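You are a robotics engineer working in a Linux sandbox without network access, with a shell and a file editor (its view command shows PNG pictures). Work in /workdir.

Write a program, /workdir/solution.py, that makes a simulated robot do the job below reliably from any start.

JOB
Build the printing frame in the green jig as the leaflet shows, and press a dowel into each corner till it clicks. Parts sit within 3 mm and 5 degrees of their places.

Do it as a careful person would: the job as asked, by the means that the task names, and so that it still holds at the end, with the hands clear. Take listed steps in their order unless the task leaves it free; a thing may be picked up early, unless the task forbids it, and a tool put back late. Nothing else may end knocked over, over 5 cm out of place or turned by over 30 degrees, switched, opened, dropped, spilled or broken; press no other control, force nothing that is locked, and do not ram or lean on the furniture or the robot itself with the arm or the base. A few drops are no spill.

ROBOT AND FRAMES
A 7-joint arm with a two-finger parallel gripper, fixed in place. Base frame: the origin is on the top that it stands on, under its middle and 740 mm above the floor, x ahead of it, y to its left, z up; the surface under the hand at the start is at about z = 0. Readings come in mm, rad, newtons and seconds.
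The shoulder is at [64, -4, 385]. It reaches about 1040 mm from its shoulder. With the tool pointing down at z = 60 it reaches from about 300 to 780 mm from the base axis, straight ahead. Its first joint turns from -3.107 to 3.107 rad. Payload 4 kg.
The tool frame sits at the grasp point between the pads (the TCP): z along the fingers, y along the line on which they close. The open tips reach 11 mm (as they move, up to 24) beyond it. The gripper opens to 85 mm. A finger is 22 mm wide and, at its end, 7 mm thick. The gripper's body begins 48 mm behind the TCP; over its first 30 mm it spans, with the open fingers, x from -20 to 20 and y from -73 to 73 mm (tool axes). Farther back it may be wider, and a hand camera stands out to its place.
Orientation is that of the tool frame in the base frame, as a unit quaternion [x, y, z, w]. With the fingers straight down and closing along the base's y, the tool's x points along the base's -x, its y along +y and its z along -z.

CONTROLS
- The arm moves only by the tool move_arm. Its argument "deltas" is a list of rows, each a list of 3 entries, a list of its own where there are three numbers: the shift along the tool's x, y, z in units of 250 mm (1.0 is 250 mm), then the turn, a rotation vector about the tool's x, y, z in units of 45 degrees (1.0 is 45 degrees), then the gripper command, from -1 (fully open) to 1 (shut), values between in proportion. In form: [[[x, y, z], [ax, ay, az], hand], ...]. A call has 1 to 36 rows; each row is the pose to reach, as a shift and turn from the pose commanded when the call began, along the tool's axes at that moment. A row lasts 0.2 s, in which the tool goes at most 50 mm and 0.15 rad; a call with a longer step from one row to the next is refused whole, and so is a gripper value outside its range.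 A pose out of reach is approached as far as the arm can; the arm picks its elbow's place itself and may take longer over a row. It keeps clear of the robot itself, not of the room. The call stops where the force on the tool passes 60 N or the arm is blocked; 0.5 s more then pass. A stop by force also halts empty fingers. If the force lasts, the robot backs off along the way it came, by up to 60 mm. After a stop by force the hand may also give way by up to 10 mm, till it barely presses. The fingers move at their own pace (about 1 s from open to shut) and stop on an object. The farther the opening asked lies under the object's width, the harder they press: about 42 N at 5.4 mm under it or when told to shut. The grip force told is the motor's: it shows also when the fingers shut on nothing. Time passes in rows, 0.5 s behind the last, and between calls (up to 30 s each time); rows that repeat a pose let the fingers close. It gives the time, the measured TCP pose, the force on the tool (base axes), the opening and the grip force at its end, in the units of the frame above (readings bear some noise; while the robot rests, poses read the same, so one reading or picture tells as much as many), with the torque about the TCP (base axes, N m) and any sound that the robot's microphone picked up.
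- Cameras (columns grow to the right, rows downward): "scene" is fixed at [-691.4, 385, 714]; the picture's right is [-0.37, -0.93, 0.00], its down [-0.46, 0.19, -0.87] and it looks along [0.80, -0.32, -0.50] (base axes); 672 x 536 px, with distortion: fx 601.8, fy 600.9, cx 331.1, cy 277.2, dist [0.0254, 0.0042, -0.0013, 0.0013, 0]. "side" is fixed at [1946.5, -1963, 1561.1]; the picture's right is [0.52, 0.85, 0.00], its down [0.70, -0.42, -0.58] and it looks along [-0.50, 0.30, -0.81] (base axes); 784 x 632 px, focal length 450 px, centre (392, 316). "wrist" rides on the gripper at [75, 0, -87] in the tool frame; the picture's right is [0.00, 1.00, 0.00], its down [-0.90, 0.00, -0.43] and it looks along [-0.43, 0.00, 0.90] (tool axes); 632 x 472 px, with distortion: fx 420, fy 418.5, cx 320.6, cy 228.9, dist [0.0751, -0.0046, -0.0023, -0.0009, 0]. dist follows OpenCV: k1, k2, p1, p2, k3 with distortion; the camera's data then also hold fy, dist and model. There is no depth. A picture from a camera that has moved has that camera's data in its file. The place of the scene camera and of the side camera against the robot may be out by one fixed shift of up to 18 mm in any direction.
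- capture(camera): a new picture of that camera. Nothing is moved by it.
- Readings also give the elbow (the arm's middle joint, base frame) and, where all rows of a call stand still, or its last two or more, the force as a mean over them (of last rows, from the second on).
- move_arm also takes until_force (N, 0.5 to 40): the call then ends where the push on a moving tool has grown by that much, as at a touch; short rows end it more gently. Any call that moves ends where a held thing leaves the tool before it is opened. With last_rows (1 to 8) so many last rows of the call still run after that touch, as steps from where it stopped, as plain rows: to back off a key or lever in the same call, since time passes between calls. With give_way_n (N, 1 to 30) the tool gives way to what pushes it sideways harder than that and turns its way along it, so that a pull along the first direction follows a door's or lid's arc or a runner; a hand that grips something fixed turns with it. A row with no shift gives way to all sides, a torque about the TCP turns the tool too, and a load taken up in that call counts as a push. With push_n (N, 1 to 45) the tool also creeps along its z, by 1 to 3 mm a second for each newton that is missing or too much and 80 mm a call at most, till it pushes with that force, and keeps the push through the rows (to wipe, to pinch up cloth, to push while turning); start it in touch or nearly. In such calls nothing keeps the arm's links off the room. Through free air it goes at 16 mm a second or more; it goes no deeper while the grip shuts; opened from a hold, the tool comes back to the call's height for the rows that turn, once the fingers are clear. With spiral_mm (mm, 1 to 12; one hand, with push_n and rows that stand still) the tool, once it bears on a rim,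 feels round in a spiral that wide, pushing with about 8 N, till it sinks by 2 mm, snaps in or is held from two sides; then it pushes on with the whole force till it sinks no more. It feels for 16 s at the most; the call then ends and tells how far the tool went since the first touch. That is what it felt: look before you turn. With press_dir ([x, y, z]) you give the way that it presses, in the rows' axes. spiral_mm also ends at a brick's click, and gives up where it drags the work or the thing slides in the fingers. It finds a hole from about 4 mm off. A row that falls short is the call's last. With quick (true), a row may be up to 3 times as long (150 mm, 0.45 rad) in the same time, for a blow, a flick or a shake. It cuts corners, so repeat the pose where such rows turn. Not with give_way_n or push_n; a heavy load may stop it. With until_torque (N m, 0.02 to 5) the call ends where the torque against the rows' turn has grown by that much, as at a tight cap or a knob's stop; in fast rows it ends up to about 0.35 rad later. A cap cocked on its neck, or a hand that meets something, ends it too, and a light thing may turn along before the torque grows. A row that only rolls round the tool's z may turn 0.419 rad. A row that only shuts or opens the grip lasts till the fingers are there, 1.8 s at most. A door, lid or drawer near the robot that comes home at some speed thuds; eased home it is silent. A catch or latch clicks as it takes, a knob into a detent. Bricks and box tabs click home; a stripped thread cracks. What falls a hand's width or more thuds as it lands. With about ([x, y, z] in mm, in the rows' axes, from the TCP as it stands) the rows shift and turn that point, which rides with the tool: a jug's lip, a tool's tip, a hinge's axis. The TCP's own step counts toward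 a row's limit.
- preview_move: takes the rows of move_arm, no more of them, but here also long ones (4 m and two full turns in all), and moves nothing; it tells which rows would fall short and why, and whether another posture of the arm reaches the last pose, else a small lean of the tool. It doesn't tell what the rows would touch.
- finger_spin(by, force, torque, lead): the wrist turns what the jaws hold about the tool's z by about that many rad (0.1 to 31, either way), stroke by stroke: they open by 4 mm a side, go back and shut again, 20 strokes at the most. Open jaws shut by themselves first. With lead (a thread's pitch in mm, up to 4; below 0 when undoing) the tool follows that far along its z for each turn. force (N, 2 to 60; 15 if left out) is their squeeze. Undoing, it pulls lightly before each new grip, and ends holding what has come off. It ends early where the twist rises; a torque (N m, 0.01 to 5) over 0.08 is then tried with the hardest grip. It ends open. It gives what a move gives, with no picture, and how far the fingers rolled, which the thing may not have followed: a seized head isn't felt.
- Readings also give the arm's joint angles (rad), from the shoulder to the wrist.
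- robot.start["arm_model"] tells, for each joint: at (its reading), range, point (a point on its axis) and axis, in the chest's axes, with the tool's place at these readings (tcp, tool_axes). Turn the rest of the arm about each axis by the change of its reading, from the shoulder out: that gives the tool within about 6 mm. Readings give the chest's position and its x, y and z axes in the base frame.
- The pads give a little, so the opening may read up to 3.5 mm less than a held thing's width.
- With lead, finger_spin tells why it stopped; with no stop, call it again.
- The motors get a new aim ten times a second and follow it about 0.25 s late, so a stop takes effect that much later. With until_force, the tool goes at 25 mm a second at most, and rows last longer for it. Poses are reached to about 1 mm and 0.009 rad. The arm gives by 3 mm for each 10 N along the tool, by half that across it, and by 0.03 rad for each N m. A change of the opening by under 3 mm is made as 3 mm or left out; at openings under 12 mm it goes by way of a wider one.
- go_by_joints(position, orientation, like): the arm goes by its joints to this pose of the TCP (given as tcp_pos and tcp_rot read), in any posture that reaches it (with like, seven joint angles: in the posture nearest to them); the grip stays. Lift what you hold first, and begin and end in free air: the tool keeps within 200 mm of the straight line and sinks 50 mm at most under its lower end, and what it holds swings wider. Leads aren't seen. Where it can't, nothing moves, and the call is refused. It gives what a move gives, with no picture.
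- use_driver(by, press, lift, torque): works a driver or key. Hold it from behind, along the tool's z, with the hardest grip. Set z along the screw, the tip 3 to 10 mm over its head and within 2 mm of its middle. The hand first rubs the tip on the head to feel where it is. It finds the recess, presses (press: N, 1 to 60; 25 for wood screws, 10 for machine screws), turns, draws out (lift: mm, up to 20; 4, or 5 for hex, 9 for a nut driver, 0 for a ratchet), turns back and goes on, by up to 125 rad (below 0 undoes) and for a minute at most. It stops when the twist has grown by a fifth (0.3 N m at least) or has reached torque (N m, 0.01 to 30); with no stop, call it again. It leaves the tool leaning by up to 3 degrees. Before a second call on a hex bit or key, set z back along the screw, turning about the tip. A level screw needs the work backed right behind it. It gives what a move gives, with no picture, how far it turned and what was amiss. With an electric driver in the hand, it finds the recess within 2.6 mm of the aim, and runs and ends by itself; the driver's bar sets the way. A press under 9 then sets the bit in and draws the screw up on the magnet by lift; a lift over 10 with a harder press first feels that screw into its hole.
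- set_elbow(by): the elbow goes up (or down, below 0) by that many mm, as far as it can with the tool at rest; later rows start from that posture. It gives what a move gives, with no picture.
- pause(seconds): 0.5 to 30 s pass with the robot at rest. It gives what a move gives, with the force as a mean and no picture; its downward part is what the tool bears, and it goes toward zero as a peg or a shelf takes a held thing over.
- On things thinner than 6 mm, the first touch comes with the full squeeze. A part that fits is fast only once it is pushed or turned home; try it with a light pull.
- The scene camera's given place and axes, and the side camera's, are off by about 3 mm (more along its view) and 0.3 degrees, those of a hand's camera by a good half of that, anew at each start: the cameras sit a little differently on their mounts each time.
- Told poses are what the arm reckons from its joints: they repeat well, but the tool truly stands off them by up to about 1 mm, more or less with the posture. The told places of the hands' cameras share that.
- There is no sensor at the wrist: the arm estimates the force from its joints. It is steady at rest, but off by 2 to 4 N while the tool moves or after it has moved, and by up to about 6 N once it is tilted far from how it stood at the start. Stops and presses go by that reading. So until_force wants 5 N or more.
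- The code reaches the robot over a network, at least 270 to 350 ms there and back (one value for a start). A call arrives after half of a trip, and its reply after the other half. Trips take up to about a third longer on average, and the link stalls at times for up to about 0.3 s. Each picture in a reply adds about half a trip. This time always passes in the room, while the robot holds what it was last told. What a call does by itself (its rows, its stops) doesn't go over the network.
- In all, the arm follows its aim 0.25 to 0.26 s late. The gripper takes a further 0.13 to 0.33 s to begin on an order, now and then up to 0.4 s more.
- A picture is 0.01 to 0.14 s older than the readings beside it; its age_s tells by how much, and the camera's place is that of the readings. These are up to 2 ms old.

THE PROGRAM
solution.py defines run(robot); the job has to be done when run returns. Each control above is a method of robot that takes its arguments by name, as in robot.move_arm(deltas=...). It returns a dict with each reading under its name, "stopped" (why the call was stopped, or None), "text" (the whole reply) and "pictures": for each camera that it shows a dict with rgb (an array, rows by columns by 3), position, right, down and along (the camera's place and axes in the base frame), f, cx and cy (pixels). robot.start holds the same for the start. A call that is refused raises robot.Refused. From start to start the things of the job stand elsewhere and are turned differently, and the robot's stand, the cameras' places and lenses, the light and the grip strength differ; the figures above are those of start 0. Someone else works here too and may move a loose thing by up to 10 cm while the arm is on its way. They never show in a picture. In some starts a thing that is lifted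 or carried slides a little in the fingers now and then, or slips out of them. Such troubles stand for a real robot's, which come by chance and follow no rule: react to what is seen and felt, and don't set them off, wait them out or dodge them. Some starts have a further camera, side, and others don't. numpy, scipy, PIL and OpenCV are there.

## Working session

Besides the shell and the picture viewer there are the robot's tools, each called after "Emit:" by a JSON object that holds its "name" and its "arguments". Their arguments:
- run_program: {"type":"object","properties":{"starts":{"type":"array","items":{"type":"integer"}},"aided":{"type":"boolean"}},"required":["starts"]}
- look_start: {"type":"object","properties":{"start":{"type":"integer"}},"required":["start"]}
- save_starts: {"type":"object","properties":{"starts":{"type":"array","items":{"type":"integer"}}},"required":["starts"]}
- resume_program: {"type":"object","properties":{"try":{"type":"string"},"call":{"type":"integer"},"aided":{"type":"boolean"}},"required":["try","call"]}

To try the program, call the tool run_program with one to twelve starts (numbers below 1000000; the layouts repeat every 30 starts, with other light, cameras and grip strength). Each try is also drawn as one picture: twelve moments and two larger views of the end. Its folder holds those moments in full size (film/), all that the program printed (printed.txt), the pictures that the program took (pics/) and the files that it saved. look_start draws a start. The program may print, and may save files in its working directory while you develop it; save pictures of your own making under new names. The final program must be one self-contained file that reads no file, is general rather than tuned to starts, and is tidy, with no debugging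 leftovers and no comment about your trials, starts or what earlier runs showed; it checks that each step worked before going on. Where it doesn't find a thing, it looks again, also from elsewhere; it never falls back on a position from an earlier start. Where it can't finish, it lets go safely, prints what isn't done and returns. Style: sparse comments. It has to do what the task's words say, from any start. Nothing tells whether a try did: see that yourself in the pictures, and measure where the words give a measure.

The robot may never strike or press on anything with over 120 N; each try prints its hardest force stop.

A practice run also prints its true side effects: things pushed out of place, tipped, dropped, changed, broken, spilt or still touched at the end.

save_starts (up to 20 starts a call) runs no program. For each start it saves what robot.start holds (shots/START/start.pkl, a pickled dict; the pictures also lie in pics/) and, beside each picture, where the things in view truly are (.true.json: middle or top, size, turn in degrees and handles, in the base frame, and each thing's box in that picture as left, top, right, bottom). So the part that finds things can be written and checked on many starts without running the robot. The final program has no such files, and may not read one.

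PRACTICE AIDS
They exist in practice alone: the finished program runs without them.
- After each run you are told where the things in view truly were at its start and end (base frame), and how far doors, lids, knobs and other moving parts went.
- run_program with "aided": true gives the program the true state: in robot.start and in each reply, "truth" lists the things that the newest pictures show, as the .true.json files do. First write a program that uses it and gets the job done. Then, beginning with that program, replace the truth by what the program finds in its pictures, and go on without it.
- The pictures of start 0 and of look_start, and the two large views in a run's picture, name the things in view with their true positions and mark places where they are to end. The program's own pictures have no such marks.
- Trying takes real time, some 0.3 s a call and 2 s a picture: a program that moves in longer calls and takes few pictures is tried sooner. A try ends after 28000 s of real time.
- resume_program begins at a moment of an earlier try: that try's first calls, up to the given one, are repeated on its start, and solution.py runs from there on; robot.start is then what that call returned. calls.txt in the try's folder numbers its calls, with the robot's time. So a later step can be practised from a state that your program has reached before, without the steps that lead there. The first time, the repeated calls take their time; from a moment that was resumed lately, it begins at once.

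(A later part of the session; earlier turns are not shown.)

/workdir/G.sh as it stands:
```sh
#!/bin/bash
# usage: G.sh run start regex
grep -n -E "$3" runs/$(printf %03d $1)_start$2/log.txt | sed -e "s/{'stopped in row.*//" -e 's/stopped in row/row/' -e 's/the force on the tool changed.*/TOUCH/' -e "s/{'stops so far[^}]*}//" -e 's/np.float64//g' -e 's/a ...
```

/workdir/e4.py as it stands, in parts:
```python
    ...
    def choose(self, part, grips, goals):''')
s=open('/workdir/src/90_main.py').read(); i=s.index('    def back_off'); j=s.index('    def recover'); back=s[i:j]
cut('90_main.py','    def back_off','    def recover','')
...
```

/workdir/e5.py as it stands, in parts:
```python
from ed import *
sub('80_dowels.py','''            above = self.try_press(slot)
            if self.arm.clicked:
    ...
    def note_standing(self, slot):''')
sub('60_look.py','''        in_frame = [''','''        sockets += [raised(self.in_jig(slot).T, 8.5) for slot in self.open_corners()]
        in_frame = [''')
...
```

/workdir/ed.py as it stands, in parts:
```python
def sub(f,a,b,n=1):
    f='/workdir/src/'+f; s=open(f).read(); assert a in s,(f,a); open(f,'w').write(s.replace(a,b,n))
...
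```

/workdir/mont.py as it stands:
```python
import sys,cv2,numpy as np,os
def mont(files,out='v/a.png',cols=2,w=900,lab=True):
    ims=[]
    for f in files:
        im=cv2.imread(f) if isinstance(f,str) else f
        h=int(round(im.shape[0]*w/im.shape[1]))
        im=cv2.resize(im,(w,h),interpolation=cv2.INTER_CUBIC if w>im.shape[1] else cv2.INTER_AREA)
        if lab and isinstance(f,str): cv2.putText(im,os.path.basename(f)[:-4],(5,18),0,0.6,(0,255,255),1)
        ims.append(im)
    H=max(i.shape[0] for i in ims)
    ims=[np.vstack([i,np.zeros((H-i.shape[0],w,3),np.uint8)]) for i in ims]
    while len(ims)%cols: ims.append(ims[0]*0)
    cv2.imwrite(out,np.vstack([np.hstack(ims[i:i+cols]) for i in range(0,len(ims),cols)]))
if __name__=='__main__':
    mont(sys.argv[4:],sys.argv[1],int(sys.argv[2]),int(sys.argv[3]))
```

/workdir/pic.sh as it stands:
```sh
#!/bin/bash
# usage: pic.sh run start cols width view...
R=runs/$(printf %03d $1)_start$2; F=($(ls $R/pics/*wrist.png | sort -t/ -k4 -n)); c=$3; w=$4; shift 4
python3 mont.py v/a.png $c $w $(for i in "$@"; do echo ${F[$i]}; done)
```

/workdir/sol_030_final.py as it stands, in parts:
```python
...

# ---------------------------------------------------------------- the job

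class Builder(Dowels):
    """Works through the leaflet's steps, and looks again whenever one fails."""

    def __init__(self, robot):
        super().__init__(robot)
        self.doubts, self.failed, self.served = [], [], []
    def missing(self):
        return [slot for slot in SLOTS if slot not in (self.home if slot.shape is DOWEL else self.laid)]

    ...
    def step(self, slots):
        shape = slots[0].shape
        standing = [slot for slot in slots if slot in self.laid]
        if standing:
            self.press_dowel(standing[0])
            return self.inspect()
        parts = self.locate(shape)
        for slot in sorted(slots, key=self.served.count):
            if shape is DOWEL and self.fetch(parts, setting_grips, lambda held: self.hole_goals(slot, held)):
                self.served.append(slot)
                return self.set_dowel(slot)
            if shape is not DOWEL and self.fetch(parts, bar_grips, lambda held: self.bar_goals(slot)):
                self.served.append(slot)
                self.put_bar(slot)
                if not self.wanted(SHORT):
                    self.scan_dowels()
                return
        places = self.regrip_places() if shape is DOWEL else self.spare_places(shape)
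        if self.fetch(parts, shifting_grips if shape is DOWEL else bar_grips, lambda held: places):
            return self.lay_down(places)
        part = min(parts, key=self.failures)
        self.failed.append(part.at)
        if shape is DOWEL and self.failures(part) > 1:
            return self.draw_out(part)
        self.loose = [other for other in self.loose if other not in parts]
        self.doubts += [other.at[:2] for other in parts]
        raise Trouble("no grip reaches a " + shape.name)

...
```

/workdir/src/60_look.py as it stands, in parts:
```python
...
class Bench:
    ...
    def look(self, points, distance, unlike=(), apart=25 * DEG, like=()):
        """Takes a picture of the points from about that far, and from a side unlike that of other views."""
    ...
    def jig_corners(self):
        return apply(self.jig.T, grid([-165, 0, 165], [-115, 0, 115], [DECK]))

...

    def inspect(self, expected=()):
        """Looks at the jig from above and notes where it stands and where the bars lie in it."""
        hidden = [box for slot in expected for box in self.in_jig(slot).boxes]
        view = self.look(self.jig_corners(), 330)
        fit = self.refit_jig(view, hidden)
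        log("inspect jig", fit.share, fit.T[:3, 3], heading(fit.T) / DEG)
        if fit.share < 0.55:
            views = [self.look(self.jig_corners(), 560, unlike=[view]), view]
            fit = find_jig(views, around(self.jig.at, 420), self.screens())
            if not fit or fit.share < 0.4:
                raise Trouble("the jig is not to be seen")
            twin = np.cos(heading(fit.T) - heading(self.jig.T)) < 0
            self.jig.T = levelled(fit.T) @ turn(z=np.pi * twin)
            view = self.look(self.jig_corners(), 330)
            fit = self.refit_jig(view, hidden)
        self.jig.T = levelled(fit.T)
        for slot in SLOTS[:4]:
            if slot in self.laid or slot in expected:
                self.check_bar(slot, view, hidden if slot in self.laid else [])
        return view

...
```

Emit:
{"name": "run_program", "arguments": {"starts": [95586,130812,825030]}}

```text
start 95586: the program ran to its end; ended at 1080 s after 495 calls; force stops 0; side effects: none; picture: runs/032_start95586/film.png
truly, at the start (base frame, mm): frame jig middle [325.0, 290.0, 16.0], turned 0.0 degrees; long frame bar middle [-12.0, 417.0, 18.0], turned -69.0 degrees; short frame bar middle [609.0, 315.0, 18.0], turned 94.0 degrees; long frame bar middle [85.0, 322.0, 18.0], turned 90.0 degrees; short frame bar middle [692.0, 301.0, 18.0], turned 88.0 degrees; beech dowel middle [522.0, 283.0, 5.0], turned -171.0 degrees; beech dowel middle [543.0, 389.0, 11.0], turned -5.0 degrees; frame leaflet middle [380.0, 581.0, 133.0], turned -5.0 degrees; long bar board middle [52.0, 322.0, 3.0], turned 0.0 degrees; dowel board middle [629.0, 303.0, 9.0], turned -2.0 degrees
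truly, at the end (base frame, mm): frame jig middle [325.0, 290.0, 16.0], turned 0.0 degrees; long frame bar middle [325.0, 377.0, 33.0], turned 180.0 degrees; short frame bar middle [189.0, 291.0, 33.0], turned 90.0 degrees; long frame bar middle [325.0, 204.0, 33.0], turned 0.0 degrees; short frame bar middle [461.0, 291.0, 33.0], turned 90.0 degrees; beech dowel middle [189.0, 377.0, 41.0], turned 101.0 degrees; beech dowel middle [461.0, 376.0, 40.0], turned -71.0 degrees; beech dowel middle [461.0, 204.0, 41.0], turned -63.0 degrees; beech dowel middle [189.0, 205.0, 41.0], turned 82.0 degrees; frame leaflet middle [380.0, 581.0, 133.0], turned -5.0 degrees; long bar board middle [52.0, 322.0, 3.0], turned 0.0 degrees; dowel board middle [629.0, 303.0, 9.0], turned -2.0 degrees
truly, parts that move: brown mailer front wall turns from 90 (shut) to 0 (open) degrees: 0 at the start, 0 to 0 on the way, 0 at the end; brown mailer right front ear turns from 90 (shut) to 0 (open) degrees: -0 at the start, -0 to -0 on the way, -0 at the end
Looking again: the fingers did not close on the short bar
Looking again: no grip reaches a dowel
Looking again: no grip reaches a dowel
Looking again: the dowel is not where it was
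troubles ['the fingers did not close on the short bar', 'no grip reaches a dowel', 'no grip reaches a dowel', 'the dowel is not where it was'] 4 real 1129 s

start 130812: the program ran to its end; ended at 743 s after 359 calls; force stops 0; side effects: none; picture: runs/032_start130812/film.png
truly, at the start (base frame, mm): frame jig middle [325.0, 240.0, 16.0], turned 0.0 degrees; long frame bar middle [15.0, 307.0, 18.0], turned 95.0 degrees; short frame bar middle [614.0, 284.0, 18.0], turned 86.0 degrees; long frame bar middle [81.0, 312.0, 18.0], turned 95.0 degrees; short frame bar middle [676.0, 280.0, 18.0], turned 86.0 degrees; beech dowel middle [506.0, 356.0, 5.0], turned -4.0 degrees; beech dowel middle [583.0, 325.0, 11.0], turned 41.0 degrees; beech dowel middle [549.0, 184.0, 11.0], turned 73.0 degrees; beech dowel middle [652.0, 159.0, 9.0], turned -121.0 degrees; frame leaflet middle [354.0, 523.0, 133.0], turned -1.0 degrees; dowel board middle [613.0, 284.0, 9.0], turned -4.0 degrees
truly, at the end (base frame, mm): frame jig middle [325.0, 240.0, 16.0], turned 0.0 degrees; long frame bar middle [324.0, 326.0, 33.0], turned 0.0 degrees; short frame bar middle [189.0, 241.0, 33.0], turned -90.0 degrees; long frame bar middle [325.0, 155.0, 33.0], turned 0.0 degrees; short frame bar middle [461.0, 240.0, 33.0], turned 90.0 degrees; beech dowel middle [460.0, 326.0, 41.0], turned 73.0 degrees; beech dowel middle [189.0, 327.0, 41.0], turned 15.0 degrees; beech dowel middle [461.0, 155.0, 41.0], turned 81.0 degrees; beech dowel middle [189.0, 155.0, 41.0], turned 79.0 degrees; frame leaflet middle [354.0, 523.0, 133.0], turned -1.0 degrees; dowel board middle [614.0, 284.0, 9.0], turned -4.0 degrees; long bar board middle [48.0, 309.0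, 3.0], turned 5.0 degrees
Looking again: the dowel is not where it was
troubles ['the dowel is not where it was'] 1 real 839 s

start 825030: the program ran to its end; ended at 919 s after 438 calls; force stops 0; side effects: none; picture: runs/032_start825030/film.png
truly, at the start (base frame, mm): frame jig middle [258.0, 201.0, 16.0], turned -88.0 degrees; long frame bar middle [-39.0, 315.0, 18.0], turned 91.0 degrees; short frame bar middle [596.0, 247.0, 18.0], turned 95.0 degrees; long frame bar middle [27.0, 316.0, 18.0], turned 91.0 degrees; short frame bar middle [658.0, 253.0, 18.0], turned 95.0 degrees; beech dowel middle [513.0, 187.0, 11.0], turned 178.0 degrees; beech dowel middle [540.0, 345.0, 11.0], turned 34.0 degrees; beech dowel middle [559.0, 133.0, 11.0], turned 63.0 degrees; beech dowel middle [557.0, 174.0, 11.0], turned 1.0 degrees; frame leaflet middle [331.0, 508.0, 133.0], turned -2.0 degrees; dowel board middle [595.0, 247.0, 9.0], turned 5.0 degrees
truly, at the end (base frame, mm): frame jig middle [258.0, 201.0, 16.0], turned -88.0 degrees; long frame bar middle [171.0, 197.0, 33.0], turned 92.0 degrees; short frame bar middle [263.0, 64.0, 33.0], turned -177.0 degrees; long frame bar middle [343.0, 204.0, 33.0], turned 92.0 degrees; short frame bar middle [252.0, 336.0, 33.0], turned -178.0 degrees; beech dowel middle [166.0, 333.0, 41.0], turned 145.0 degrees; beech dowel middle [177.0, 61.0, 41.0], turned 65.0 degrees; beech dowel middle [349.0, 68.0, 41.0], turned 37.0 degrees; beech dowel middle [338.0, 340.0, 41.0], turned 172.0 degrees; frame leaflet middle [331.0, 508.0, 133.0], turned -2.0 degrees; dowel board middle [595.0, 247.0, 9.0], turned 5.0 degrees
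troubles [] 0 real 1075 s
```

```bash
cd /workdir && for s in 95586 130812 825030; do echo == $s; ./G.sh 32 $s 'pushed|TROUBLE'; done; echo; n=$(grep -n "TROUBLE" runs/032_start95586/log.txt | head -1 | cut -d: -f1); sed -n "$((n-22)),$((n+3))p" runs/032_start95586/log.txt | grep -v -E 'sift' | sed -e "s/{'stopped in row.*//" -e 's/np.float64//g' -e 's/array//g' -e 's/  */ /g' | cut -c1-170
```

```text
== 95586
459:TROUBLE the fingers did not close on the short bar
952:pushed True -0.96 [2.7 4.2 24.5]
1071:pushed True -0.80 [0.5 -0.3 26.1]
1090:TROUBLE no grip reaches a dowel
1160:TROUBLE no grip reaches a dowel
1226:TROUBLE the dowel is not where it was
1450:pushed True -1.10 [2. 0.2 22.]
1587:pushed True -0.60 [0.9 -0.3 17.5]
== 130812
614:pushed True 0.04 [2.2 3.9 21.5]
678:pushed True -0.10 [1.8 -1.2 19.]
777:pushed True -1.10 [-0.3 -0.2 21.2]
796:TROUBLE the dowel is not where it was
928:pushed True -0.70 [0.4 -0.3 26.4]
== 825030
708:pushed True -0.10 [-1.5 -3.8 20.8]
827:pushed True -3.26 [7.9 4.4 33.8]
927:pushed False 8.90 [-2.6 -5.5 31.2]
981:pushed True -0.10 [-3.7 -2.6 33.5]
1077:pushed True -0.10 [-1.1 -2.4 19.3]

 . 160.50 [355.6 365.7 231.3] [-0.02 -0.13 -0.99] F [ 1.8 1.1 -0.2] w 38.80 
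 . 164.10 [326.9 337.3 327.3] [ 0. -0.28 -0.96] F [1.6 3.2 0. ] w 39.10 
 . 165.70 [327. 337.2 327.1] [ 0. -0.28 -0.96] F [ 1.4 3.2 -0.1] w 85.10 
VIEW 25 [327.04 336.96 326.83] axis [ 0. -0.28 -0.96] w 85.10
inspect jig 0.83 [325.19 289.47 -0.24] -0.01
check long bar 0.98 [0.5 0.24 0.05] [ 0.5 -86.14 32.86]
check long bar 0.98 [0.77 0.77 0.04] [ 0.77 86.72 32.87]
===== short bar [([-136. , 0. , 32.9]), ([136. , 0. , 32.9])]
choose [691.95 300.77 17.97] ((0.8), (0.0), 28.0, (46.0), ([-28. , 0. , 20.84]), ([-0.01, -0. , -1. ]), 1)
choose [609.25 314.33 17.97] ((1.2), (0.0), 28.0, (46.0), ([-28. , 0. , 20.84]), ([-0., -0., -1.]), 1)
 . 168.40 [327. 337.2 327.1] [ 0. -0.28 -0.96] F [ 1.5 3. -0.2] w 46.40 
 . 171.60 [380.5 357.8 284.8] [-0.01 -0.23 -0.97] F [1.5 0.4 0.6] w 46.40 
 . 174.80 [435.7 369.3 243.4] [-0.03 -0.17 -0.98] F [1. 0.3 0.7] w 46.40 
 . 177.90 [493.5 370.9 201.5] [-0.03 -0.12 -0.99] F [0.8 1.9 2.4] w 46.40 
 . 181.10 [551.4 361.6 160. ] [-0.02 -0.06 -1. ] F [1.9 1.1 0.8] w 46.40 
 . 184.30 [607.6 342.4 118.9] [-0. -0. -1.] F [-0.1 1.2 1.9] w 46.40 
VIEW 26 [607.56 342.48 118.79] axis [-0. -0. -1.] w 46.40
hover fit 1.00 1.00 [608.86 314.32 17.99] [-0.39 -0.01 0.03] [-0.03 0.73 0.02]
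 . 186.30 [607.9 342.7 71.1] [-0.01 -0. -1. ] F [2.3 1.8 1.7] w 46.40 
 . 187.70 [607.3 342.2 55.1] [-0.01 -0. -1. ] F [ 3. -0.7 1. ] w 46.40 
 . 189.30 [614.5 343.3 49.1] [ 0.01 0. -1. ] F [ 3.9 0.4 10.1] w 47.10 
 . 191.80 [615.2 344.4 54.2] [ 0.01 0. -1. ] F [1.5 1.1 0.1] w 20.90 stopped in row 1: the held thing left the tool; the commanded pose is 
TROUBLE the fingers did not close on the short bar
 . 192.90 [614.7 343.7 56.6] [ 0.01 0. -1. ] F [0.3 1.4 0.4] w 20.90 
 . 194.90 [614.1 343.9 131.9] [ 0. 0. -1.] F [1. 0.6 0.3] w 20.90 
 . 197.70 [489.1 307.7 229.6] [-0.01 0.14 -0.99] F [ 0.5 -0.5 0.8] w 20.90 
```

```bash
cd /workdir && grep -h "pushed" runs/02[5-8]_*/log.txt runs/032_*/log.txt | sed -e 's/[][]/ /g' | awk '{print $2, int($3), int($6/5)*5}' | sort | uniq -c | sort -k2,2 -k4,4n | awk '{printf "%s:%s/%s/%s  ",$1,$2,$3,$4}'; echo; grep -H "passed\|60 N" runs/02[5-8]_*/log.txt | cut -c1-220 | head -20
```

```text
2:False/7/25  1:False/8/30  1:False/7/35  4:True/0/0  3:True/-1/15  27:True/0/15  1:True/-2/20  11:True/-1/20  33:True/0/20  7:True/0/25  10:True/-1/25  1:True/-3/30  3:True/0/30  6:True/-1/30  1:True/0/35  1:True/-5/40  
runs/025_start36/log.txt:   . 419.70 [192.4 207.8  81.5] [-0.07 -0.12 -0.99] F [ 0.1 -0.4  3.1] w 0.00 stopped in row 3: the force on the tool passed its limit at 61 N (the  {'heard': 'snap', 'stops so far': '1, the hard
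runs/025_start55/log.txt:   . 668.70 [511.3 204.1  81.5] [ 0.01  0.01 -1.  ] F [-0.8 -0.1  2.2] w 0.00 stopped in row 3: the force on the tool passed its limit at 61 N (the  {'heard': 'snap', 'stops so far': '1, the hard
runs/026_start63/log.txt:   . 793.40 [296.4 373.4  81. ] [ 0.01  0.02 -1.  ] F [-1.5  0.   2.9] w 0.00 stopped in row 4: the force on the tool passed its limit at 60 N (the  {'heard': 'snap', 'stops so far': '1, the hard
runs/026_start63/log.txt:   . 794.50 [297.1 374.2  88.3] [ 0.01  0.02 -1.  ] F [-1.   0.2 -0.7] w 0.00  {'stops so far': '1, the hardest at 60 N'}
runs/026_start63/log.txt:   . 796.10 [300.  375.9 151.9] [-0.  0. -1.] F [-0.3 -1.6  0.4] w 0.00  {'stops so far': '1, the hardest at 60 N'}
runs/026_start63/log.txt:   . 798.60 [299.7 375.4 151.2] [-0. -0. -1.] F [-0.9 -0.8  0. ] w 84.70  {'stops so far': '1, the hardest at 60 N'}
runs/026_start63/log.txt:   . 801.10 [362.7 228.7 251.5] [ 0.02  0.01 -1.  ] F [-0.6  1.1  0.5] w 84.70  {'stops so far': '1, the hardest at 60 N'}
runs/028_start76/log.txt:   . 364.90 [191.8 209.   81.2] [-0.07 -0.12 -0.99] F [-1.1 -1.2  2.7] w 0.00 stopped in row 5: the force on the tool passed its limit at 60 N (the  {'heard': 'snap', 'stops so far': '1, the hard
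runs/028_start76/log.txt:   . 366.10 [192.1 208.8  89.5] [-0.07 -0.12 -0.99] F [-0.6 -2.1  0.3] w 0.00  {'stops so far': '1, the hardest at 60 N'}
runs/028_start76/log.txt:   . 367.90 [192.2 209.1 151.9] [-0.07 -0.12 -0.99] F [-0.9 -0.2 -0.2] w 0.00  {'stops so far': '1, the hardest at 60 N'}
runs/028_start76/log.txt:   . 371.60 [298.5 258.9 237.3] [ 0.04 -0.31 -0.95] F [-0.6 -0.1  1.5] w 0.00  {'stops so far': '1, the hardest at 60 N'}
runs/028_start76/log.txt:   . 375.30 [327.1 340.5 323.2] [-0.   -0.28 -0.96] F [-0.8 -2.1 -0.2] w 0.00  {'stops so far': '1, the hardest at 60 N'}
runs/028_start76/log.txt:   . 377.60 [327.  340.4 323.1] [-0.   -0.28 -0.96] F [-0.7 -2.1 -0.1] w 84.80  {'stops so far': '1, the hardest at 60 N'}
runs/028_start76/log.txt:   . 383.70 [327.  340.4 323.1] [-0.   -0.28 -0.96] F [-0.8 -2.  -0.3] w 45.10  {'stops so far': '1, the hardest at 60 N'}
runs/028_start76/log.txt:   . 386.50 [537.8 284.9 105.3] [ 0.15 -0.63 -0.77] F [-0.6 -3.1 -1.4] w 44.70  {'stops so far': '1, the hardest at 60 N'}
runs/028_start76/log.txt:   . 388.80 [537.4 285.3 106. ] [ 0.15 -0.63 -0.77] F [-0.6 -3.6 -1. ] w 19.10  {'stops so far': '1, the hardest at 60 N'}
runs/028_start76/log.txt:   . 390.30 [537.3 285.6  57.6] [ 0.15 -0.63 -0.76] F [-1.6 -2.6  2.1] w 18.90  {'stops so far': '1, the hardest at 60 N'}
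runs/028_start76/log.txt:   . 391.80 [536.6 284.7  43.2] [ 0.15 -0.63 -0.77] F [-1.2 -2.   1.5] w 18.90  {'stops so far': '1, the hardest at 60 N'}
runs/028_start76/log.txt:   . 393.30 [536.6 284.9  29.7] [ 0.15 -0.63 -0.77] F [ 0.1 -1.8 -0.3] w 18.90  {'stops so far': '1, the hardest at 60 N'}
runs/028_start76/log.txt:   . 395.60 [537.1 285.4  25.7] [ 0.15 -0.63 -0.77] F [ 0.1 -1.8  0.9] w 18.90 stopped in row 6: the force on the tool changed by as much as was aske {'stops so far': '1, the hardest at 60 N', 's
```

```bash
cd /workdir && grep -n -E "^loose|TROUBLE|^=====|^choose|hover fit|VIEW" runs/032_start95586/log.txt | sed -e 's/np.float64//g' -e 's/array//g' -e 's/  */ /g' -e 's/\[ /[/g' | awk -F: '$1>1060 && $1<1330 || $1>150 && $1<300' | cut -c1-120; ./pic.sh 32 95586 2 632 26 11
```

```text
151:VIEW 10 [603.26 298.42 250.63] axis [-0.02 0.01 -1. ] w 85.10
1077:VIEW 56 [323.74 242.06 327.55] axis [-0. 0.28 -0.96] w 84.70
1083:===== dowel [([136. , -86. , 40.5]), ([136. , 86. , 40.5])]
1084:choose [522.8 283.08 5. ] None
1085:choose [524.27 256.21 8.06] None
1086:choose [522.8 283.08 5. ] None
1087:choose [524.27 256.21 8.06] None
1088:choose [522.8 283.08 5. ] None
1089:choose [524.27 256.21 8.06] None
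1090:TROUBLE no grip reaches a dowel
1093:VIEW 57 [323.54 242.06 327.15] axis [-0. 0.28 -0.96] w 84.70
1127:loose dowel [524.22 256.41 7.96] [37.91 80. -3.8 ] 
1128:loose dowel [523.01 282.92 5. ] [-82.73 89.99 179.17]
1130:VIEW 58 [476.67 146.89 277.42] axis [0.2 0.48 -0.86] w 84.70
1142:VIEW 59 [452.86 315.46 155.22] axis [0.42 -0.27 -0.87] w 84.70
1151:loose dowel [524.24 257.47 5. ] [-137.75 90. -179.64] 
1152:loose dowel [522.3 283.08 5. ] [99.1 89.98 0.37]
1153:===== dowel [([136. , -86. , 40.5]), ([136. , 86. , 40.5])]
1154:choose [524.24 257.47 5. ] None
1155:choose [522.3 283.08 5. ] None
1156:choose [524.24 257.47 5. ] None
1157:choose [522.3 283.08 5. ] None
1158:choose [524.24 257.47 5. ] None
1159:choose [522.3 283.08 5. ] None
1160:TROUBLE no grip reaches a dowel
1166:VIEW 60 [323.78 241.49 327.25] axis [-0. 0.28 -0.96] w 84.70
1199:loose dowel [522.89 283.21 5. ] [-82.06 89.99 179.82] 
1200:loose dowel [524. 256.64 7.96] [38.27 80. -3.43]
1202:VIEW 61 [477.21 147.51 277.62] axis [0.2 0.48 -0.85] w 84.70
1211:VIEW 62 [453.04 315.64 155.15] axis [0.42 -0.27 -0.87] w 84.70
1217:loose dowel [524.47 257.36 5. ] [41.41 89.97 0.4 ] 
1218:loose dowel [522.48 271.5 17.3 ] [-0.11 -5.96 2.18]
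1219:===== dowel [([136. , -86. , 40.5]), ([136. , 86. , 40.5])]
1220:choose [524.47 257.36 5. ] None
1221:choose [522.48 271.5 17.3 ] ((0.1), (0.0), 10.0, (26.0), ([0. , -0. , 27.41]), ([0.1 , 0.04, -0.99]), 1)
1224:VIEW 63 [519.58 267.46 124.24] axis [0.11 0.04 -0.99] w 44.80
1225:hover fit 0.42 0.16 [521.38 272.08 18.25] [-1.1 0.58 0.95] [-4.53 -0.65 -0.25]
1226:TROUBLE the dowel is not where it was
1233:VIEW 64 [323.54 241.94 327.28] axis [0. 0.28 -0.96] w 84.70
1264:loose dowel [525.29 256.43 5. ] [-139.83 89.99 -178.35] 
1265:loose dowel [522.79 283.16 5. ] [-82.06 89.99 179.63]
1267:VIEW 65 [472.62 157.71 277.72] axis [0.2 0.48 -0.85] w 84.70
1282:VIEW 66 [474.68 339.16 155.51] axis [0.28 -0.41 -0.87] w 84.70
1293:loose dowel [522.07 283.5 4.99] [97.68 90. -0.7 ] 
1294:loose dowel [524.16 257.4 5. ] [41.52 89.97 0.66]
1295:===== dowel [([136. , -86. , 40.5]), ([136. , 86. , 40.5])]
1296:choose [522.07 283.5 4.99] None
1297:choose [524.16 257.4 5. ] None
1298:choose [522.07 283.5 4.99] None
1299:choose [524.16 257.4 5. ] None
1300:choose [522.07 283.5 4.99] None
1301:choose [524.16 257.4 5. ] None
1315:VIEW 67 [595.28 221.97 226.45] axis [-0.37 0.37 -0.85] w 85.10
1323:loose dowel [521.72 254.29 5. ] [-139.04 89.99 -179.98] 
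1324:loose dowel [520.96 284.71 5. ] [-87.51 90. 179.81]
1325:===== dowel [([136. , -86. , 40.5]), ([136. , 86. , 40.5])]
1326:choose [521.72 254.29 5. ] None
1327:choose [520.96 284.71 5. ] None
1328:choose [521.72 254.29 5. ] None
1329:choose [520.96 284.71 5. ] None
```

View /workdir/v/a.png

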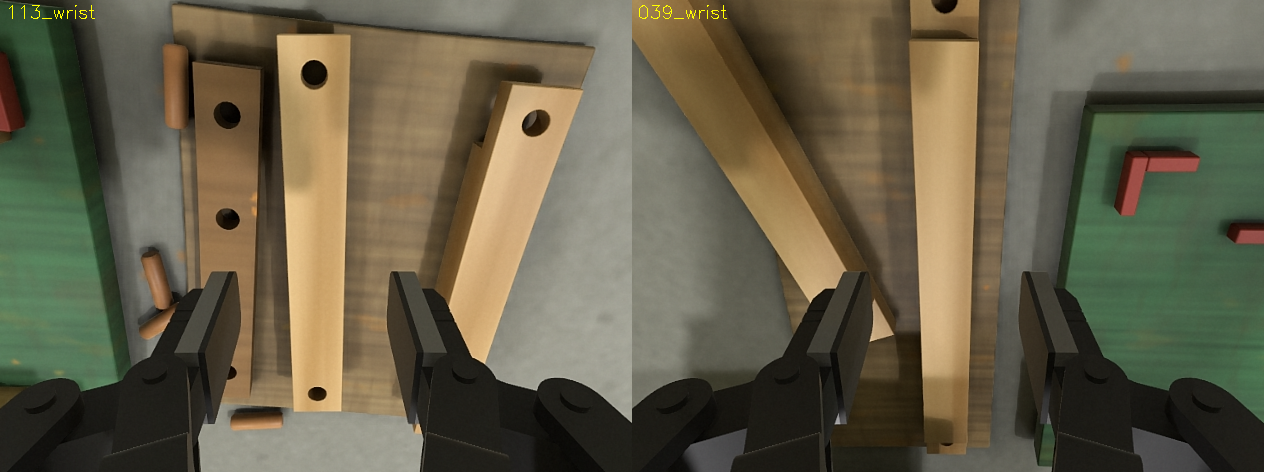

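```bash
cd /workdir && grep -n -E "^loose short" runs/032_start95586/log.txt | cut -c1-100 | head -8; cat > /tmp/e.py <<'EOF'
from ed import *
sub('60_look.py','def inspect(self, expected=()):','def inspect(self, expected=(), distance=330):')
sub('60_look.py','view = self.look(self.jig_corners(), 330)','view = self.look(self.jig_corners(), distance)',2)
sub('80_dowels.py','''    def inspect(self, expected=()):
        view = super().inspect(expected)
''','''    def inspect(self, *args, **options):
        view = super().inspect(*args, **options)
''')
sub('90_main.py','''            return self.inspect()
        parts = self.locate''','''            return self.inspect() if self.missing() else self.inspect(distance=WHOLE_FRAME)
        parts = self.locate''')
sub('90_main.py','''# ---------------------------------------------------------------- the job

''','''# ---------------------------------------------------------------- the job

# From this far, one picture shows all four corners.
WHOLE_FRAME = 450


''')
EOF
PYTHONPATH=. python3 /tmp/e.py; python3 build.py final; python3 chk.py | grep -v "pattern\|np.log"; diff sol_030_final.py solution.py; cp solution.py sol_033_final.py
```

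```text
349:loose short bar [691.95 300.77  17.97] [88.21  0.09  0.34] 
350:loose short bar [609.25 314.33  17.97] [94.02  0.16  0.26]
624:loose short bar [691.95 300.77  17.97] [88.21  0.09  0.34] 
625:loose short bar [608.86 314.32  17.99] [94.04  0.13  0.99]
732:loose short bar [620.38 286.82  17.93] [93.78  0.16  0.06] 
733:loose short bar [691.58 300.51  18.12] [88.17  0.12  0.12]
2393 lines
unused top ['run']
unread attrs []
undefined []
1470c1470
<     def inspect(self, expected=()):
---
>     def inspect(self, expected=(), distance=330):
1473c1473
<         view = self.look(self.jig_corners(), 330)
---
>         view = self.look(self.jig_corners(), distance)
1482c1482
<             view = self.look(self.jig_corners(), 330)
---
>             view = self.look(self.jig_corners(), distance)
1965,1966c1965,1966
<     def inspect(self, expected=()):
<         view = super().inspect(expected)
---
>     def inspect(self, *args, **options):
>         view = super().inspect(*args, **options)
2236a2237,2240
> # From this far, one picture shows all four corners.
> WHOLE_FRAME = 450
> 
> 
2270c2274
<             return self.inspect()
---
>             return self.inspect() if self.missing() else self.inspect(distance=WHOLE_FRAME)
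```

Emit:
{"name": "run_program", "arguments": {"starts": [468622,146729,612206,772434,592754,798057,509680,48759,359385,916369,655757,467711]}}

```text
start 468622: the program ran to its end; ended at 782 s after 369 calls; force stops 0; side effects: none; picture: runs/033_start468622/film.png
truly, at the start (base frame, mm): frame jig middle [375.0, 290.0, 16.0], turned 0.0 degrees; long frame bar middle [46.0, 360.0, 18.0], turned 83.0 degrees; short frame bar middle [690.0, 172.0, 18.0], turned -104.0 degrees; long frame bar middle [111.0, 353.0, 18.0], turned 83.0 degrees; short frame bar middle [769.0, 277.0, 18.0], turned 86.0 degrees; beech dowel middle [615.0, 239.0, 11.0], turned -172.0 degrees; beech dowel middle [702.0, 306.0, 11.0], turned 34.0 degrees; beech dowel middle [703.0, 409.0, 8.0], turned 43.0 degrees; beech dowel middle [610.0, 373.0, 8.0], turned 116.0 degrees; frame leaflet middle [406.0, 569.0, 133.0], turned 4.0 degrees; long bar board middle [78.0, 356.0, 3.0], turned -7.0 degrees; dowel board middle [706.0, 281.0, 9.0], turned -4.0 degrees
truly, at the end (base frame, mm): frame jig middle [375.0, 290.0, 16.0], turned 0.0 degrees; long frame bar middle [375.0, 377.0, 33.0], turned 0.0 degrees; short frame bar middle [239.0, 291.0, 33.0], turned -90.0 degrees; long frame bar middle [375.0, 205.0, 33.0], turned 0.0 degrees; short frame bar middle [511.0, 290.0, 33.0], turned 90.0 degrees; beech dowel middle [512.0, 205.0, 41.0], turned 80.0 degrees; beech dowel middle [239.0, 205.0, 41.0], turned 31.0 degrees; beech dowel middle [510.0, 376.0, 40.0], turned 2.0 degrees; beech dowel middle [239.0, 377.0, 41.0], turned -126.0 degrees; frame leaflet middle [406.0, 569.0, 133.0], turned 4.0 degrees
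Looking again: no grip reaches a dowel

start 146729: the program ran to its end; ended at 804 s after 401 calls; force stops 1, the hardest at 60 N; side effects: none; picture: runs/033_start146729/film.png
truly, at the start (base frame, mm): frame jig middle [369.0, 250.0, 16.0], turned -86.0 degrees; long frame bar middle [-12.0, 347.0, 18.0], turned 74.0 degrees; short frame bar middle [626.0, 285.0, 18.0], turned 90.0 degrees; long frame bar middle [52.0, 329.0, 18.0], turned 74.0 degrees; short frame bar middle [688.0, 285.0, 18.0], turned 90.0 degrees; beech dowel middle [519.0, 239.0, 5.0], turned 152.0 degrees; beech dowel middle [547.0, 177.0, 11.0], turned 35.0 degrees; beech dowel middle [528.0, 407.0, 5.0], turned 133.0 degrees; beech dowel middle [560.0, 360.0, 23.0], turned 90.0 degrees; frame leaflet middle [437.0, 568.0, 133.0], turned -3.0 degrees; dowel board middle [625.0, 285.0, 9.0], turned 0.0 degrees
truly, at the end (base frame, mm): frame jig middle [369.0, 250.0, 16.0], turned -86.0 degrees; long frame bar middle [283.0, 245.0, 33.0], turned 94.0 degrees; short frame bar middle [379.0, 115.0, 33.0], turned 4.0 degrees; long frame bar middle [455.0, 256.0, 33.0], turned -86.0 degrees; short frame bar middle [360.0, 386.0, 33.0], turned -176.0 degrees; beech dowel middle [464.0, 120.0, 41.0], turned -23.0 degrees; beech dowel middle [293.0, 109.0, 41.0], turned 13.0 degrees; beech dowel middle [274.0, 380.0, 41.0], turned 157.0 degrees; beech dowel middle [446.0, 392.0, 41.0], turned 74.0 degrees; dowel board middle [625.0, 285.0, 9.0], turned 0.0 degrees; frame leaflet middle [437.0, 568.0, 133.0], turned -3.0 degrees
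Looking again: the dowel did not go into its hole

start 612206: the program ran to its end; ended at 843 s after 385 calls; force stops 1, the hardest at 60 N; side effects: none; picture: runs/033_start612206/film.png
truly, at the start (base frame, mm): frame jig middle [382.0, 260.0, 16.0], turned -91.0 degrees; long frame bar middle [22.0, 323.0, 18.0], turned 89.0 degrees; short frame bar middle [626.0, 285.0, 18.0], turned 90.0 degrees; long frame bar middle [88.0, 322.0, 18.0], turned 89.0 degrees; short frame bar middle [688.0, 285.0, 18.0], turned 90.0 degrees; beech dowel middle [585.0, 223.0, 11.0], turned -20.0 degrees; beech dowel middle [539.0, 411.0, 5.0], turned 87.0 degrees; beech dowel middle [568.0, 399.0, 11.0], turned 8.0 degrees; frame leaflet middle [372.0, 571.0, 133.0], turned 2.0 degrees; dowel board middle [625.0, 285.0, 9.0], turned 0.0 degrees; long bar board middle [55.0, 323.0, 3.0], turned -1.0 degrees
truly, at the end (base frame, mm): frame jig middle [382.0, 260.0, 16.0], turned -91.0 degrees; long frame bar middle [468.0, 259.0, 33.0], turned -91.0 degrees; short frame bar middle [380.0, 124.0, 33.0], turned -1.0 degrees; long frame bar middle [296.0, 262.0, 33.0], turned 89.0 degrees; short frame bar middle [383.0, 397.0, 33.0], turned 179.0 degrees; beech dowel middle [297.0, 398.0, 40.0], turned 171.0 degrees; beech dowel middle [466.0, 123.0, 41.0], turned 81.0 degrees; beech dowel middle [294.0, 126.0, 41.0], turned 11.0 degrees; beech dowel middle [470.0, 395.0, 41.0], turned -170.0 degrees; dowel board middle [625.0, 285.0, 9.0], turned 0.0 degrees; frame leaflet middle [372.0, 571.0, 133.0], turned 2.0 degrees
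Looking again: the short bar is not where it was
Looking again: no grip reaches the dowel

start 772434: the program ran to its end; ended at 775 s after 373 calls; force stops 0; side effects: none; picture: runs/033_start772434/film.png
truly, at the start (base frame, mm): frame jig middle [506.0, -95.0, 16.0], turned -45.0 degrees; long frame bar middle [304.0, 165.0, 18.0], turned 37.0 degrees; short frame bar middle [707.0, -318.0, 18.0], turned 42.0 degrees; long frame bar middle [344.0, 113.0, 18.0], turned 37.0 degrees; short frame bar middle [748.0, -364.0, 18.0], turned 42.0 degrees; beech dowel middle [614.0, -259.0, 5.0], turned 134.0 degrees; beech dowel middle [751.0, -200.0, 11.0], turned -164.0 degrees; frame leaflet middle [724.0, 47.0, 133.0], turned -48.0 degrees; long bar board middle [324.0, 139.0, 3.0], turned -53.0 degrees
truly, at the end (base frame, mm): frame jig middle [506.0, -95.0, 16.0], turned -45.0 degrees; long frame bar middle [445.0, -157.0, 33.0], turned -45.0 degrees; short frame bar middle [602.0, -192.0, 33.0], turned 45.0 degrees; long frame bar middle [566.0, -35.0, 33.0], turned 135.0 degrees; short frame bar middle [409.0, 0.0, 33.0], turned -135.0 degrees; beech dowel middle [348.0, -61.0, 41.0], turned -52.0 degrees; beech dowel middle [470.0, 61.0, 41.0], turned -55.0 degrees; beech dowel middle [662.0, -131.0, 41.0], turned 38.0 degrees; beech dowel middle [541.0, -253.0, 41.0], turned -121.0 degrees; frame leaflet middle [724.0, 47.0, 133.0], turned -48.0 degrees
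truly, parts that move: brown mailer front wall turns from 90 (shut) to 0 (open) degrees: 0 at the start, 0 to 0 on the way, 0 at the end
Looking again: the fingers did not close on the dowel

start 592754: the program ran to its end; ended at 854 s after 397 calls; force stops 0; side effects: none; picture: runs/033_start592754/film.png
truly, at the start (base frame, mm): frame jig middle [325.0, 290.0, 16.0], turned 0.0 degrees; long frame bar middle [-22.0, 359.0, 18.0], turned 91.0 degrees; short frame bar middle [636.0, 301.0, 18.0], turned 84.0 degrees; long frame bar middle [44.0, 360.0, 18.0], turned 91.0 degrees; short frame bar middle [704.0, 311.0, 18.0], turned 83.0 degrees; beech dowel middle [531.0, 314.0, 5.0], turned 173.0 degrees; beech dowel middle [509.0, 382.0, 5.0], turned 163.0 degrees; beech dowel middle [603.0, 328.0, 11.0], turned -56.0 degrees; beech dowel middle [556.0, 409.0, 11.0], turned -87.0 degrees; frame leaflet middle [420.0, 580.0, 133.0], turned 1.0 degrees; dowel board middle [635.0, 301.0, 9.0], turned -6.0 degrees
truly, at the end (base frame, mm): frame jig middle [325.0, 290.0, 16.0], turned 0.0 degrees; long frame bar middle [325.0, 377.0, 33.0], turned 0.0 degrees; short frame bar middle [189.0, 291.0, 33.0], turned 90.0 degrees; long frame bar middle [325.0, 205.0, 33.0], turned 0.0 degrees; short frame bar middle [461.0, 291.0, 33.0], turned 90.0 degrees; beech dowel middle [189.0, 377.0, 41.0], turned -55.0 degrees; beech dowel middle [461.0, 377.0, 41.0], turned -138.0 degrees; beech dowel middle [461.0, 205.0, 41.0], turned 98.0 degrees; beech dowel middle [189.0, 205.0, 41.0], turned 14.0 degrees; frame leaflet middle [420.0, 580.0, 133.0], turned 1.0 degrees
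Looking again: the fingers did not close on the short bar
Looking again: the short bar is not where it was

start 798057: the program ran to its end; ended at 781 s after 381 calls; force stops 0; side effects: none; picture: runs/033_start798057/film.png
truly, at the start (base frame, mm): frame jig middle [384.0, 112.0, 16.0], turned 79.0 degrees; long frame bar middle [31.0, 360.0, 16.0], turned 89.0 degrees; short frame bar middle [681.0, 210.0, 18.0], turned 94.0 degrees; long frame bar middle [145.0, 371.0, 18.0], turned -93.0 degrees; short frame bar middle [743.0, 214.0, 18.0], turned 94.0 degrees; beech dowel middle [651.0, 161.0, 11.0], turned 56.0 degrees; beech dowel middle [594.0, 208.0, 11.0], turned 6.0 degrees; beech dowel middle [626.0, 306.0, 11.0], turned 45.0 degrees; beech dowel middle [712.0, 359.0, 5.0], turned -69.0 degrees; frame leaflet middle [430.0, 486.0, 133.0], turned 3.0 degrees; long bar board middle [110.0, 273.0, 3.0], turned 1.0 degrees; dowel board middle [680.0, 210.0, 9.0], turned 4.0 degrees
truly, at the end (base frame, mm): frame jig middle [384.0, 112.0, 16.0], turned 79.0 degrees; long frame bar middle [299.0, 128.0, 33.0], turned 79.0 degrees; short frame bar middle [359.0, -21.0, 33.0], turned -10.0 degrees; long frame bar middle [468.0, 97.0, 33.0], turned -101.0 degrees; short frame bar middle [409.0, 246.0, 33.0], turned 170.0 degrees; beech dowel middle [493.0, 231.0, 41.0], turned 149.0 degrees; beech dowel middle [324.0, 261.0, 40.0], turned 8.0 degrees; beech dowel middle [274.0, -6.0, 41.0], turned 56.0 degrees; beech dowel middle [444.0, -37.0, 41.0], turned -112.0 degrees
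truly, parts that move: brown mailer left lid wing turns from 90 (shut) to 0 (open) degrees: 0 at the start, 0 to 0 on the way, 0 at the end; brown mailer left outer wall turns from 90 (shut) to 0 (open) degrees: -0 at the start, -0 to -0 on the way, -0 at the end; brown mailer front wall turns from 90 (shut) to 0 (open) degrees: 0 at the start, 0 to 0 on the way, 0 at the end; brown mailer right outer wall turns from 90 (shut) to 0 (open) degrees: -0 at the start, -0 to -0 on the way, -0 at the end; brown mailer right inner wall turns from 90 (shut) to 0 (open) degrees: 0 at the start, 0 to 0 on the way, 0 at the end; brown mailer back wall turns from 90 (shut) to 0 (open) degrees: -0 at the start, -0 to -0 on the way, -0 at the end; brown mailer lid turns from 90 (shut) to 0 (open) degrees: -0 at the start, -0 to -0 on the way, -0 at the end

start 509680: the program ran to its end; ended at 582 s after 290 calls; force stops 0; side effects: none; picture: runs/033_start509680/film.png
truly, at the start (base frame, mm): frame jig middle [325.0, 178.0, 16.0], turned -82.0 degrees; long frame bar middle [-14.0, 315.0, 18.0], turned 94.0 degrees; short frame bar middle [619.0, 235.0, 18.0], turned 91.0 degrees; long frame bar middle [52.0, 319.0, 18.0], turned 94.0 degrees; short frame bar middle [681.0, 236.0, 18.0], turned 91.0 degrees; beech dowel middle [725.0, 115.0, 5.0], turned 174.0 degrees; beech dowel middle [553.0, 379.0, 5.0], turned -72.0 degrees; beech dowel middle [487.0, 173.0, 5.0], turned -178.0 degrees; beech dowel middle [579.0, 76.0, 5.0], turned -99.0 degrees; dowel board middle [618.0, 235.0, 9.0], turned 1.0 degrees; frame leaflet middle [373.0, 549.0, 133.0], turned 0.0 degrees
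truly, at the end (base frame, mm): frame jig middle [325.0, 178.0, 16.0], turned -82.0 degrees; long frame bar middle [240.0, 166.0, 33.0], turned 98.0 degrees; short frame bar middle [344.0, 43.0, 33.0], turned -172.0 degrees; long frame bar middle [410.0, 189.0, 33.0], turned 98.0 degrees; short frame bar middle [306.0, 312.0, 33.0], turned 7.0 degrees; beech dowel middle [392.0, 324.0, 41.0], turned 179.0 degrees; beech dowel middle [221.0, 301.0, 40.0], turned -72.0 degrees; beech dowel middle [429.0, 54.0, 41.0], turned -134.0 degrees; beech dowel middle [258.0, 32.0, 41.0], turned -167.0 degrees; dowel board middle [618.0, 235.0, 9.0], turned 1.0 degrees

start 48759: the program ran to its end; ended at 742 s after 351 calls; force stops 0; side effects: none; picture: runs/033_start48759/film.png
truly, at the start (base frame, mm): frame jig middle [435.0, -25.0, 16.0], turned -45.0 degrees; long frame bar middle [222.0, 252.0, 18.0], turned 35.0 degrees; short frame bar middle [645.0, -250.0, 18.0], turned 41.0 degrees; long frame bar middle [260.0, 198.0, 18.0], turned 35.0 degrees; short frame bar middle [686.0, -297.0, 18.0], turned 41.0 degrees; beech dowel middle [642.0, -110.0, 5.0], turned 99.0 degrees; frame leaflet middle [680.0, 128.0, 133.0], turned -41.0 degrees; long bar board middle [241.0, 225.0, 3.0], turned -55.0 degrees
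truly, at the end (base frame, mm): frame jig middle [435.0, -25.0, 16.0], turned -45.0 degrees; long frame bar middle [373.0, -86.0, 33.0], turned -45.0 degrees; short frame bar middle [530.0, -121.0, 33.0], turned 45.0 degrees; long frame bar middle [495.0, 36.0, 33.0], turned -45.0 degrees; short frame bar middle [338.0, 71.0, 33.0], turned -135.0 degrees; beech dowel middle [399.0, 132.0, 41.0], turned -60.0 degrees; beech dowel middle [469.0, -182.0, 41.0], turned 31.0 degrees; beech dowel middle [591.0, -60.0, 41.0], turned -104.0 degrees; beech dowel middle [277.0, 10.0, 41.0], turned -90.0 degrees; frame leaflet middle [680.0, 128.0, 133.0], turned -41.0 degrees
Looking again: the fingers did not close on the short bar

start 359385: the program ran to its end; ended at 780 s after 385 calls; force stops 1, the hardest at 60 N; side effects: none; picture: runs/033_start359385/film.png
truly, at the start (base frame, mm): frame jig middle [435.0, -25.0, 16.0], turned -45.0 degrees; long frame bar middle [230.0, 252.0, 18.0], turned 52.0 degrees; short frame bar middle [644.0, -241.0, 18.0], turned 45.0 degrees; long frame bar middle [282.0, 211.0, 18.0], turned 52.0 degrees; short frame bar middle [688.0, -285.0, 18.0], turned 45.0 degrees; beech dowel middle [539.0, -307.0, 9.0], turned -110.0 degrees; beech dowel middle [527.0, -211.0, 5.0], turned 148.0 degrees; beech dowel middle [619.0, -217.0, 11.0], turned -29.0 degrees; beech dowel middle [660.0, -103.0, 11.0], turned -50.0 degrees; dowel board middle [643.0, -240.0, 9.0], turned -45.0 degrees; frame leaflet middle [679.0, 118.0, 133.0], turned -38.0 degrees
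truly, at the end (base frame, mm): frame jig middle [435.0, -25.0, 16.0], turned -45.0 degrees; long frame bar middle [374.0, -86.0, 33.0], turned -45.0 degrees; short frame bar middle [531.0, -121.0, 33.0], turned 45.0 degrees; long frame bar middle [496.0, 36.0, 33.0], turned -45.0 degrees; short frame bar middle [339.0, 71.0, 33.0], turned -135.0 degrees; beech dowel middle [592.0, -60.0, 41.0], turned 102.0 degrees; beech dowel middle [278.0, 10.0, 40.0], turned 146.0 degrees; beech dowel middle [400.0, 132.0, 41.0], turned 104.0 degrees; beech dowel middle [470.0, -182.0, 41.0], turned -82.0 degrees; frame leaflet middle [679.0, 118.0, 133.0], turned -38.0 degrees
truly, parts that move: brown mailer front wall turns from 90 (shut) to 0 (open) degrees: 0 at the start, 0 to 0 on the way, 0 at the end

start 916369: the program ran to its end; ended at 676 s after 335 calls; force stops 0; side effects: none; picture: runs/033_start916369/film.png
truly, at the start (base frame, mm): frame jig middle [298.0, 214.0, 16.0], turned -86.0 degrees; long frame bar middle [-53.0, 334.0, 18.0], turned 83.0 degrees; short frame bar middle [595.0, 400.0, 18.0], turned 164.0 degrees; long frame bar middle [13.0, 326.0, 18.0], turned 83.0 degrees; short frame bar middle [667.0, 191.0, 12.0], turned -103.0 degrees; beech dowel middle [666.0, 337.0, 11.0], turned -142.0 degrees; beech dowel middle [485.0, 307.0, 9.0], turned 140.0 degrees; beech dowel middle [598.0, 245.0, 11.0], turned -159.0 degrees; beech dowel middle [488.0, 205.0, 11.0], turned 45.0 degrees; frame leaflet middle [359.0, 566.0, 133.0], turned 2.0 degrees; dowel board middle [582.0, 294.0, 9.0], turned -12.0 degrees
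truly, at the end (base frame, mm): frame jig middle [298.0, 214.0, 16.0], turned -86.0 degrees; long frame bar middle [212.0, 208.0, 33.0], turned 94.0 degrees; short frame bar middle [289.0, 350.0, 33.0], turned -176.0 degrees; long frame bar middle [384.0, 219.0, 33.0], turned 94.0 degrees; short frame bar middle [306.0, 79.0, 33.0], turned 4.0 degrees; beech dowel middle [375.0, 355.0, 41.0], turned -32.0 degrees; beech dowel middle [220.0, 73.0, 41.0], turned 14.0 degrees; beech dowel middle [392.0, 84.0, 41.0], turned 75.0 degrees; beech dowel middle [203.0, 344.0, 41.0], turned -54.0 degrees; dowel board middle [585.0, 294.0, 9.0], turned -11.0 degrees; frame leaflet middle [359.0, 566.0, 133.0], turned 2.0 degrees

start 655757: the program ran to its end; ended at 786 s after 374 calls; force stops 0; side effects: none; picture: runs/033_start655757/film.png
truly, at the start (base frame, mm): frame jig middle [379.0, 223.0, 16.0], turned -89.0 degrees; long frame bar middle [-7.0, 365.0, 18.0], turned 98.0 degrees; short frame bar middle [627.0, 334.0, 18.0], turned 89.0 degrees; long frame bar middle [51.0, 481.0, 18.0], turned -93.0 degrees; short frame bar middle [689.0, 333.0, 18.0], turned 89.0 degrees; beech dowel middle [612.0, 215.0, 10.0], turned -118.0 degrees
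truly, at the end (base frame, mm): frame jig middle [379.0, 223.0, 16.0], turned -89.0 degrees; long frame bar middle [292.0, 221.0, 33.0], turned 91.0 degrees; short frame bar middle [381.0, 87.0, 33.0], turned 1.0 degrees; long frame bar middle [465.0, 225.0, 33.0], turned -89.0 degrees; short frame bar middle [376.0, 359.0, 33.0], turned -179.0 degrees; beech dowel middle [295.0, 85.0, 41.0], turned -14.0 degrees; beech dowel middle [467.0, 89.0, 41.0], turned 81.0 degrees; beech dowel middle [462.0, 361.0, 41.0], turned 127.0 degrees; beech dowel middle [290.0, 357.0, 40.0], turned -179.0 degrees; dowel board middle [626.0, 334.0, 9.0], turned -1.0 degrees
Looking again: the long bar slipped out of the fingers
Looking again: the short bar slipped out of the fingers

start 467711: the program ran to its end; ended at 668 s after 338 calls; force stops 0; side effects: none; picture: runs/033_start467711/film.png
truly, at the start (base frame, mm): frame jig middle [304.0, 241.0, 16.0], turned -93.0 degrees; long frame bar middle [14.0, 343.0, 18.0], turned 95.0 degrees; short frame bar middle [632.0, 289.0, 18.0], turned 90.0 degrees; long frame bar middle [80.0, 348.0, 18.0], turned 95.0 degrees; short frame bar middle [728.0, 313.0, 17.0], turned -104.0 degrees; beech dowel middle [528.0, 416.0, 5.0], turned 93.0 degrees; beech dowel middle [586.0, 201.0, 11.0], turned 2.0 degrees; beech dowel middle [530.0, 260.0, 8.0], turned -119.0 degrees; beech dowel middle [593.0, 296.0, 11.0], turned -35.0 degrees; dowel board middle [631.0, 289.0, 9.0], turned 0.0 degrees
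truly, at the end (base frame, mm): frame jig middle [304.0, 241.0, 16.0], turned -93.0 degrees; long frame bar middle [218.0, 245.0, 33.0], turned 87.0 degrees; short frame bar middle [298.0, 105.0, 33.0], turned 177.0 degrees; long frame bar middle [390.0, 237.0, 33.0], turned 87.0 degrees; short frame bar middle [310.0, 377.0, 33.0], turned -3.0 degrees; beech dowel middle [212.0, 109.0, 41.0], turned 164.0 degrees; beech dowel middle [396.0, 373.0, 41.0], turned 170.0 degrees; beech dowel middle [383.0, 101.0, 41.0], turned -144.0 degrees; beech dowel middle [224.0, 381.0, 40.0], turned -73.0 degrees; frame leaflet middle [379.0, 552.0, 133.0], turned -4.0 degrees
Looking again: the dowel slipped out of the fingers
```

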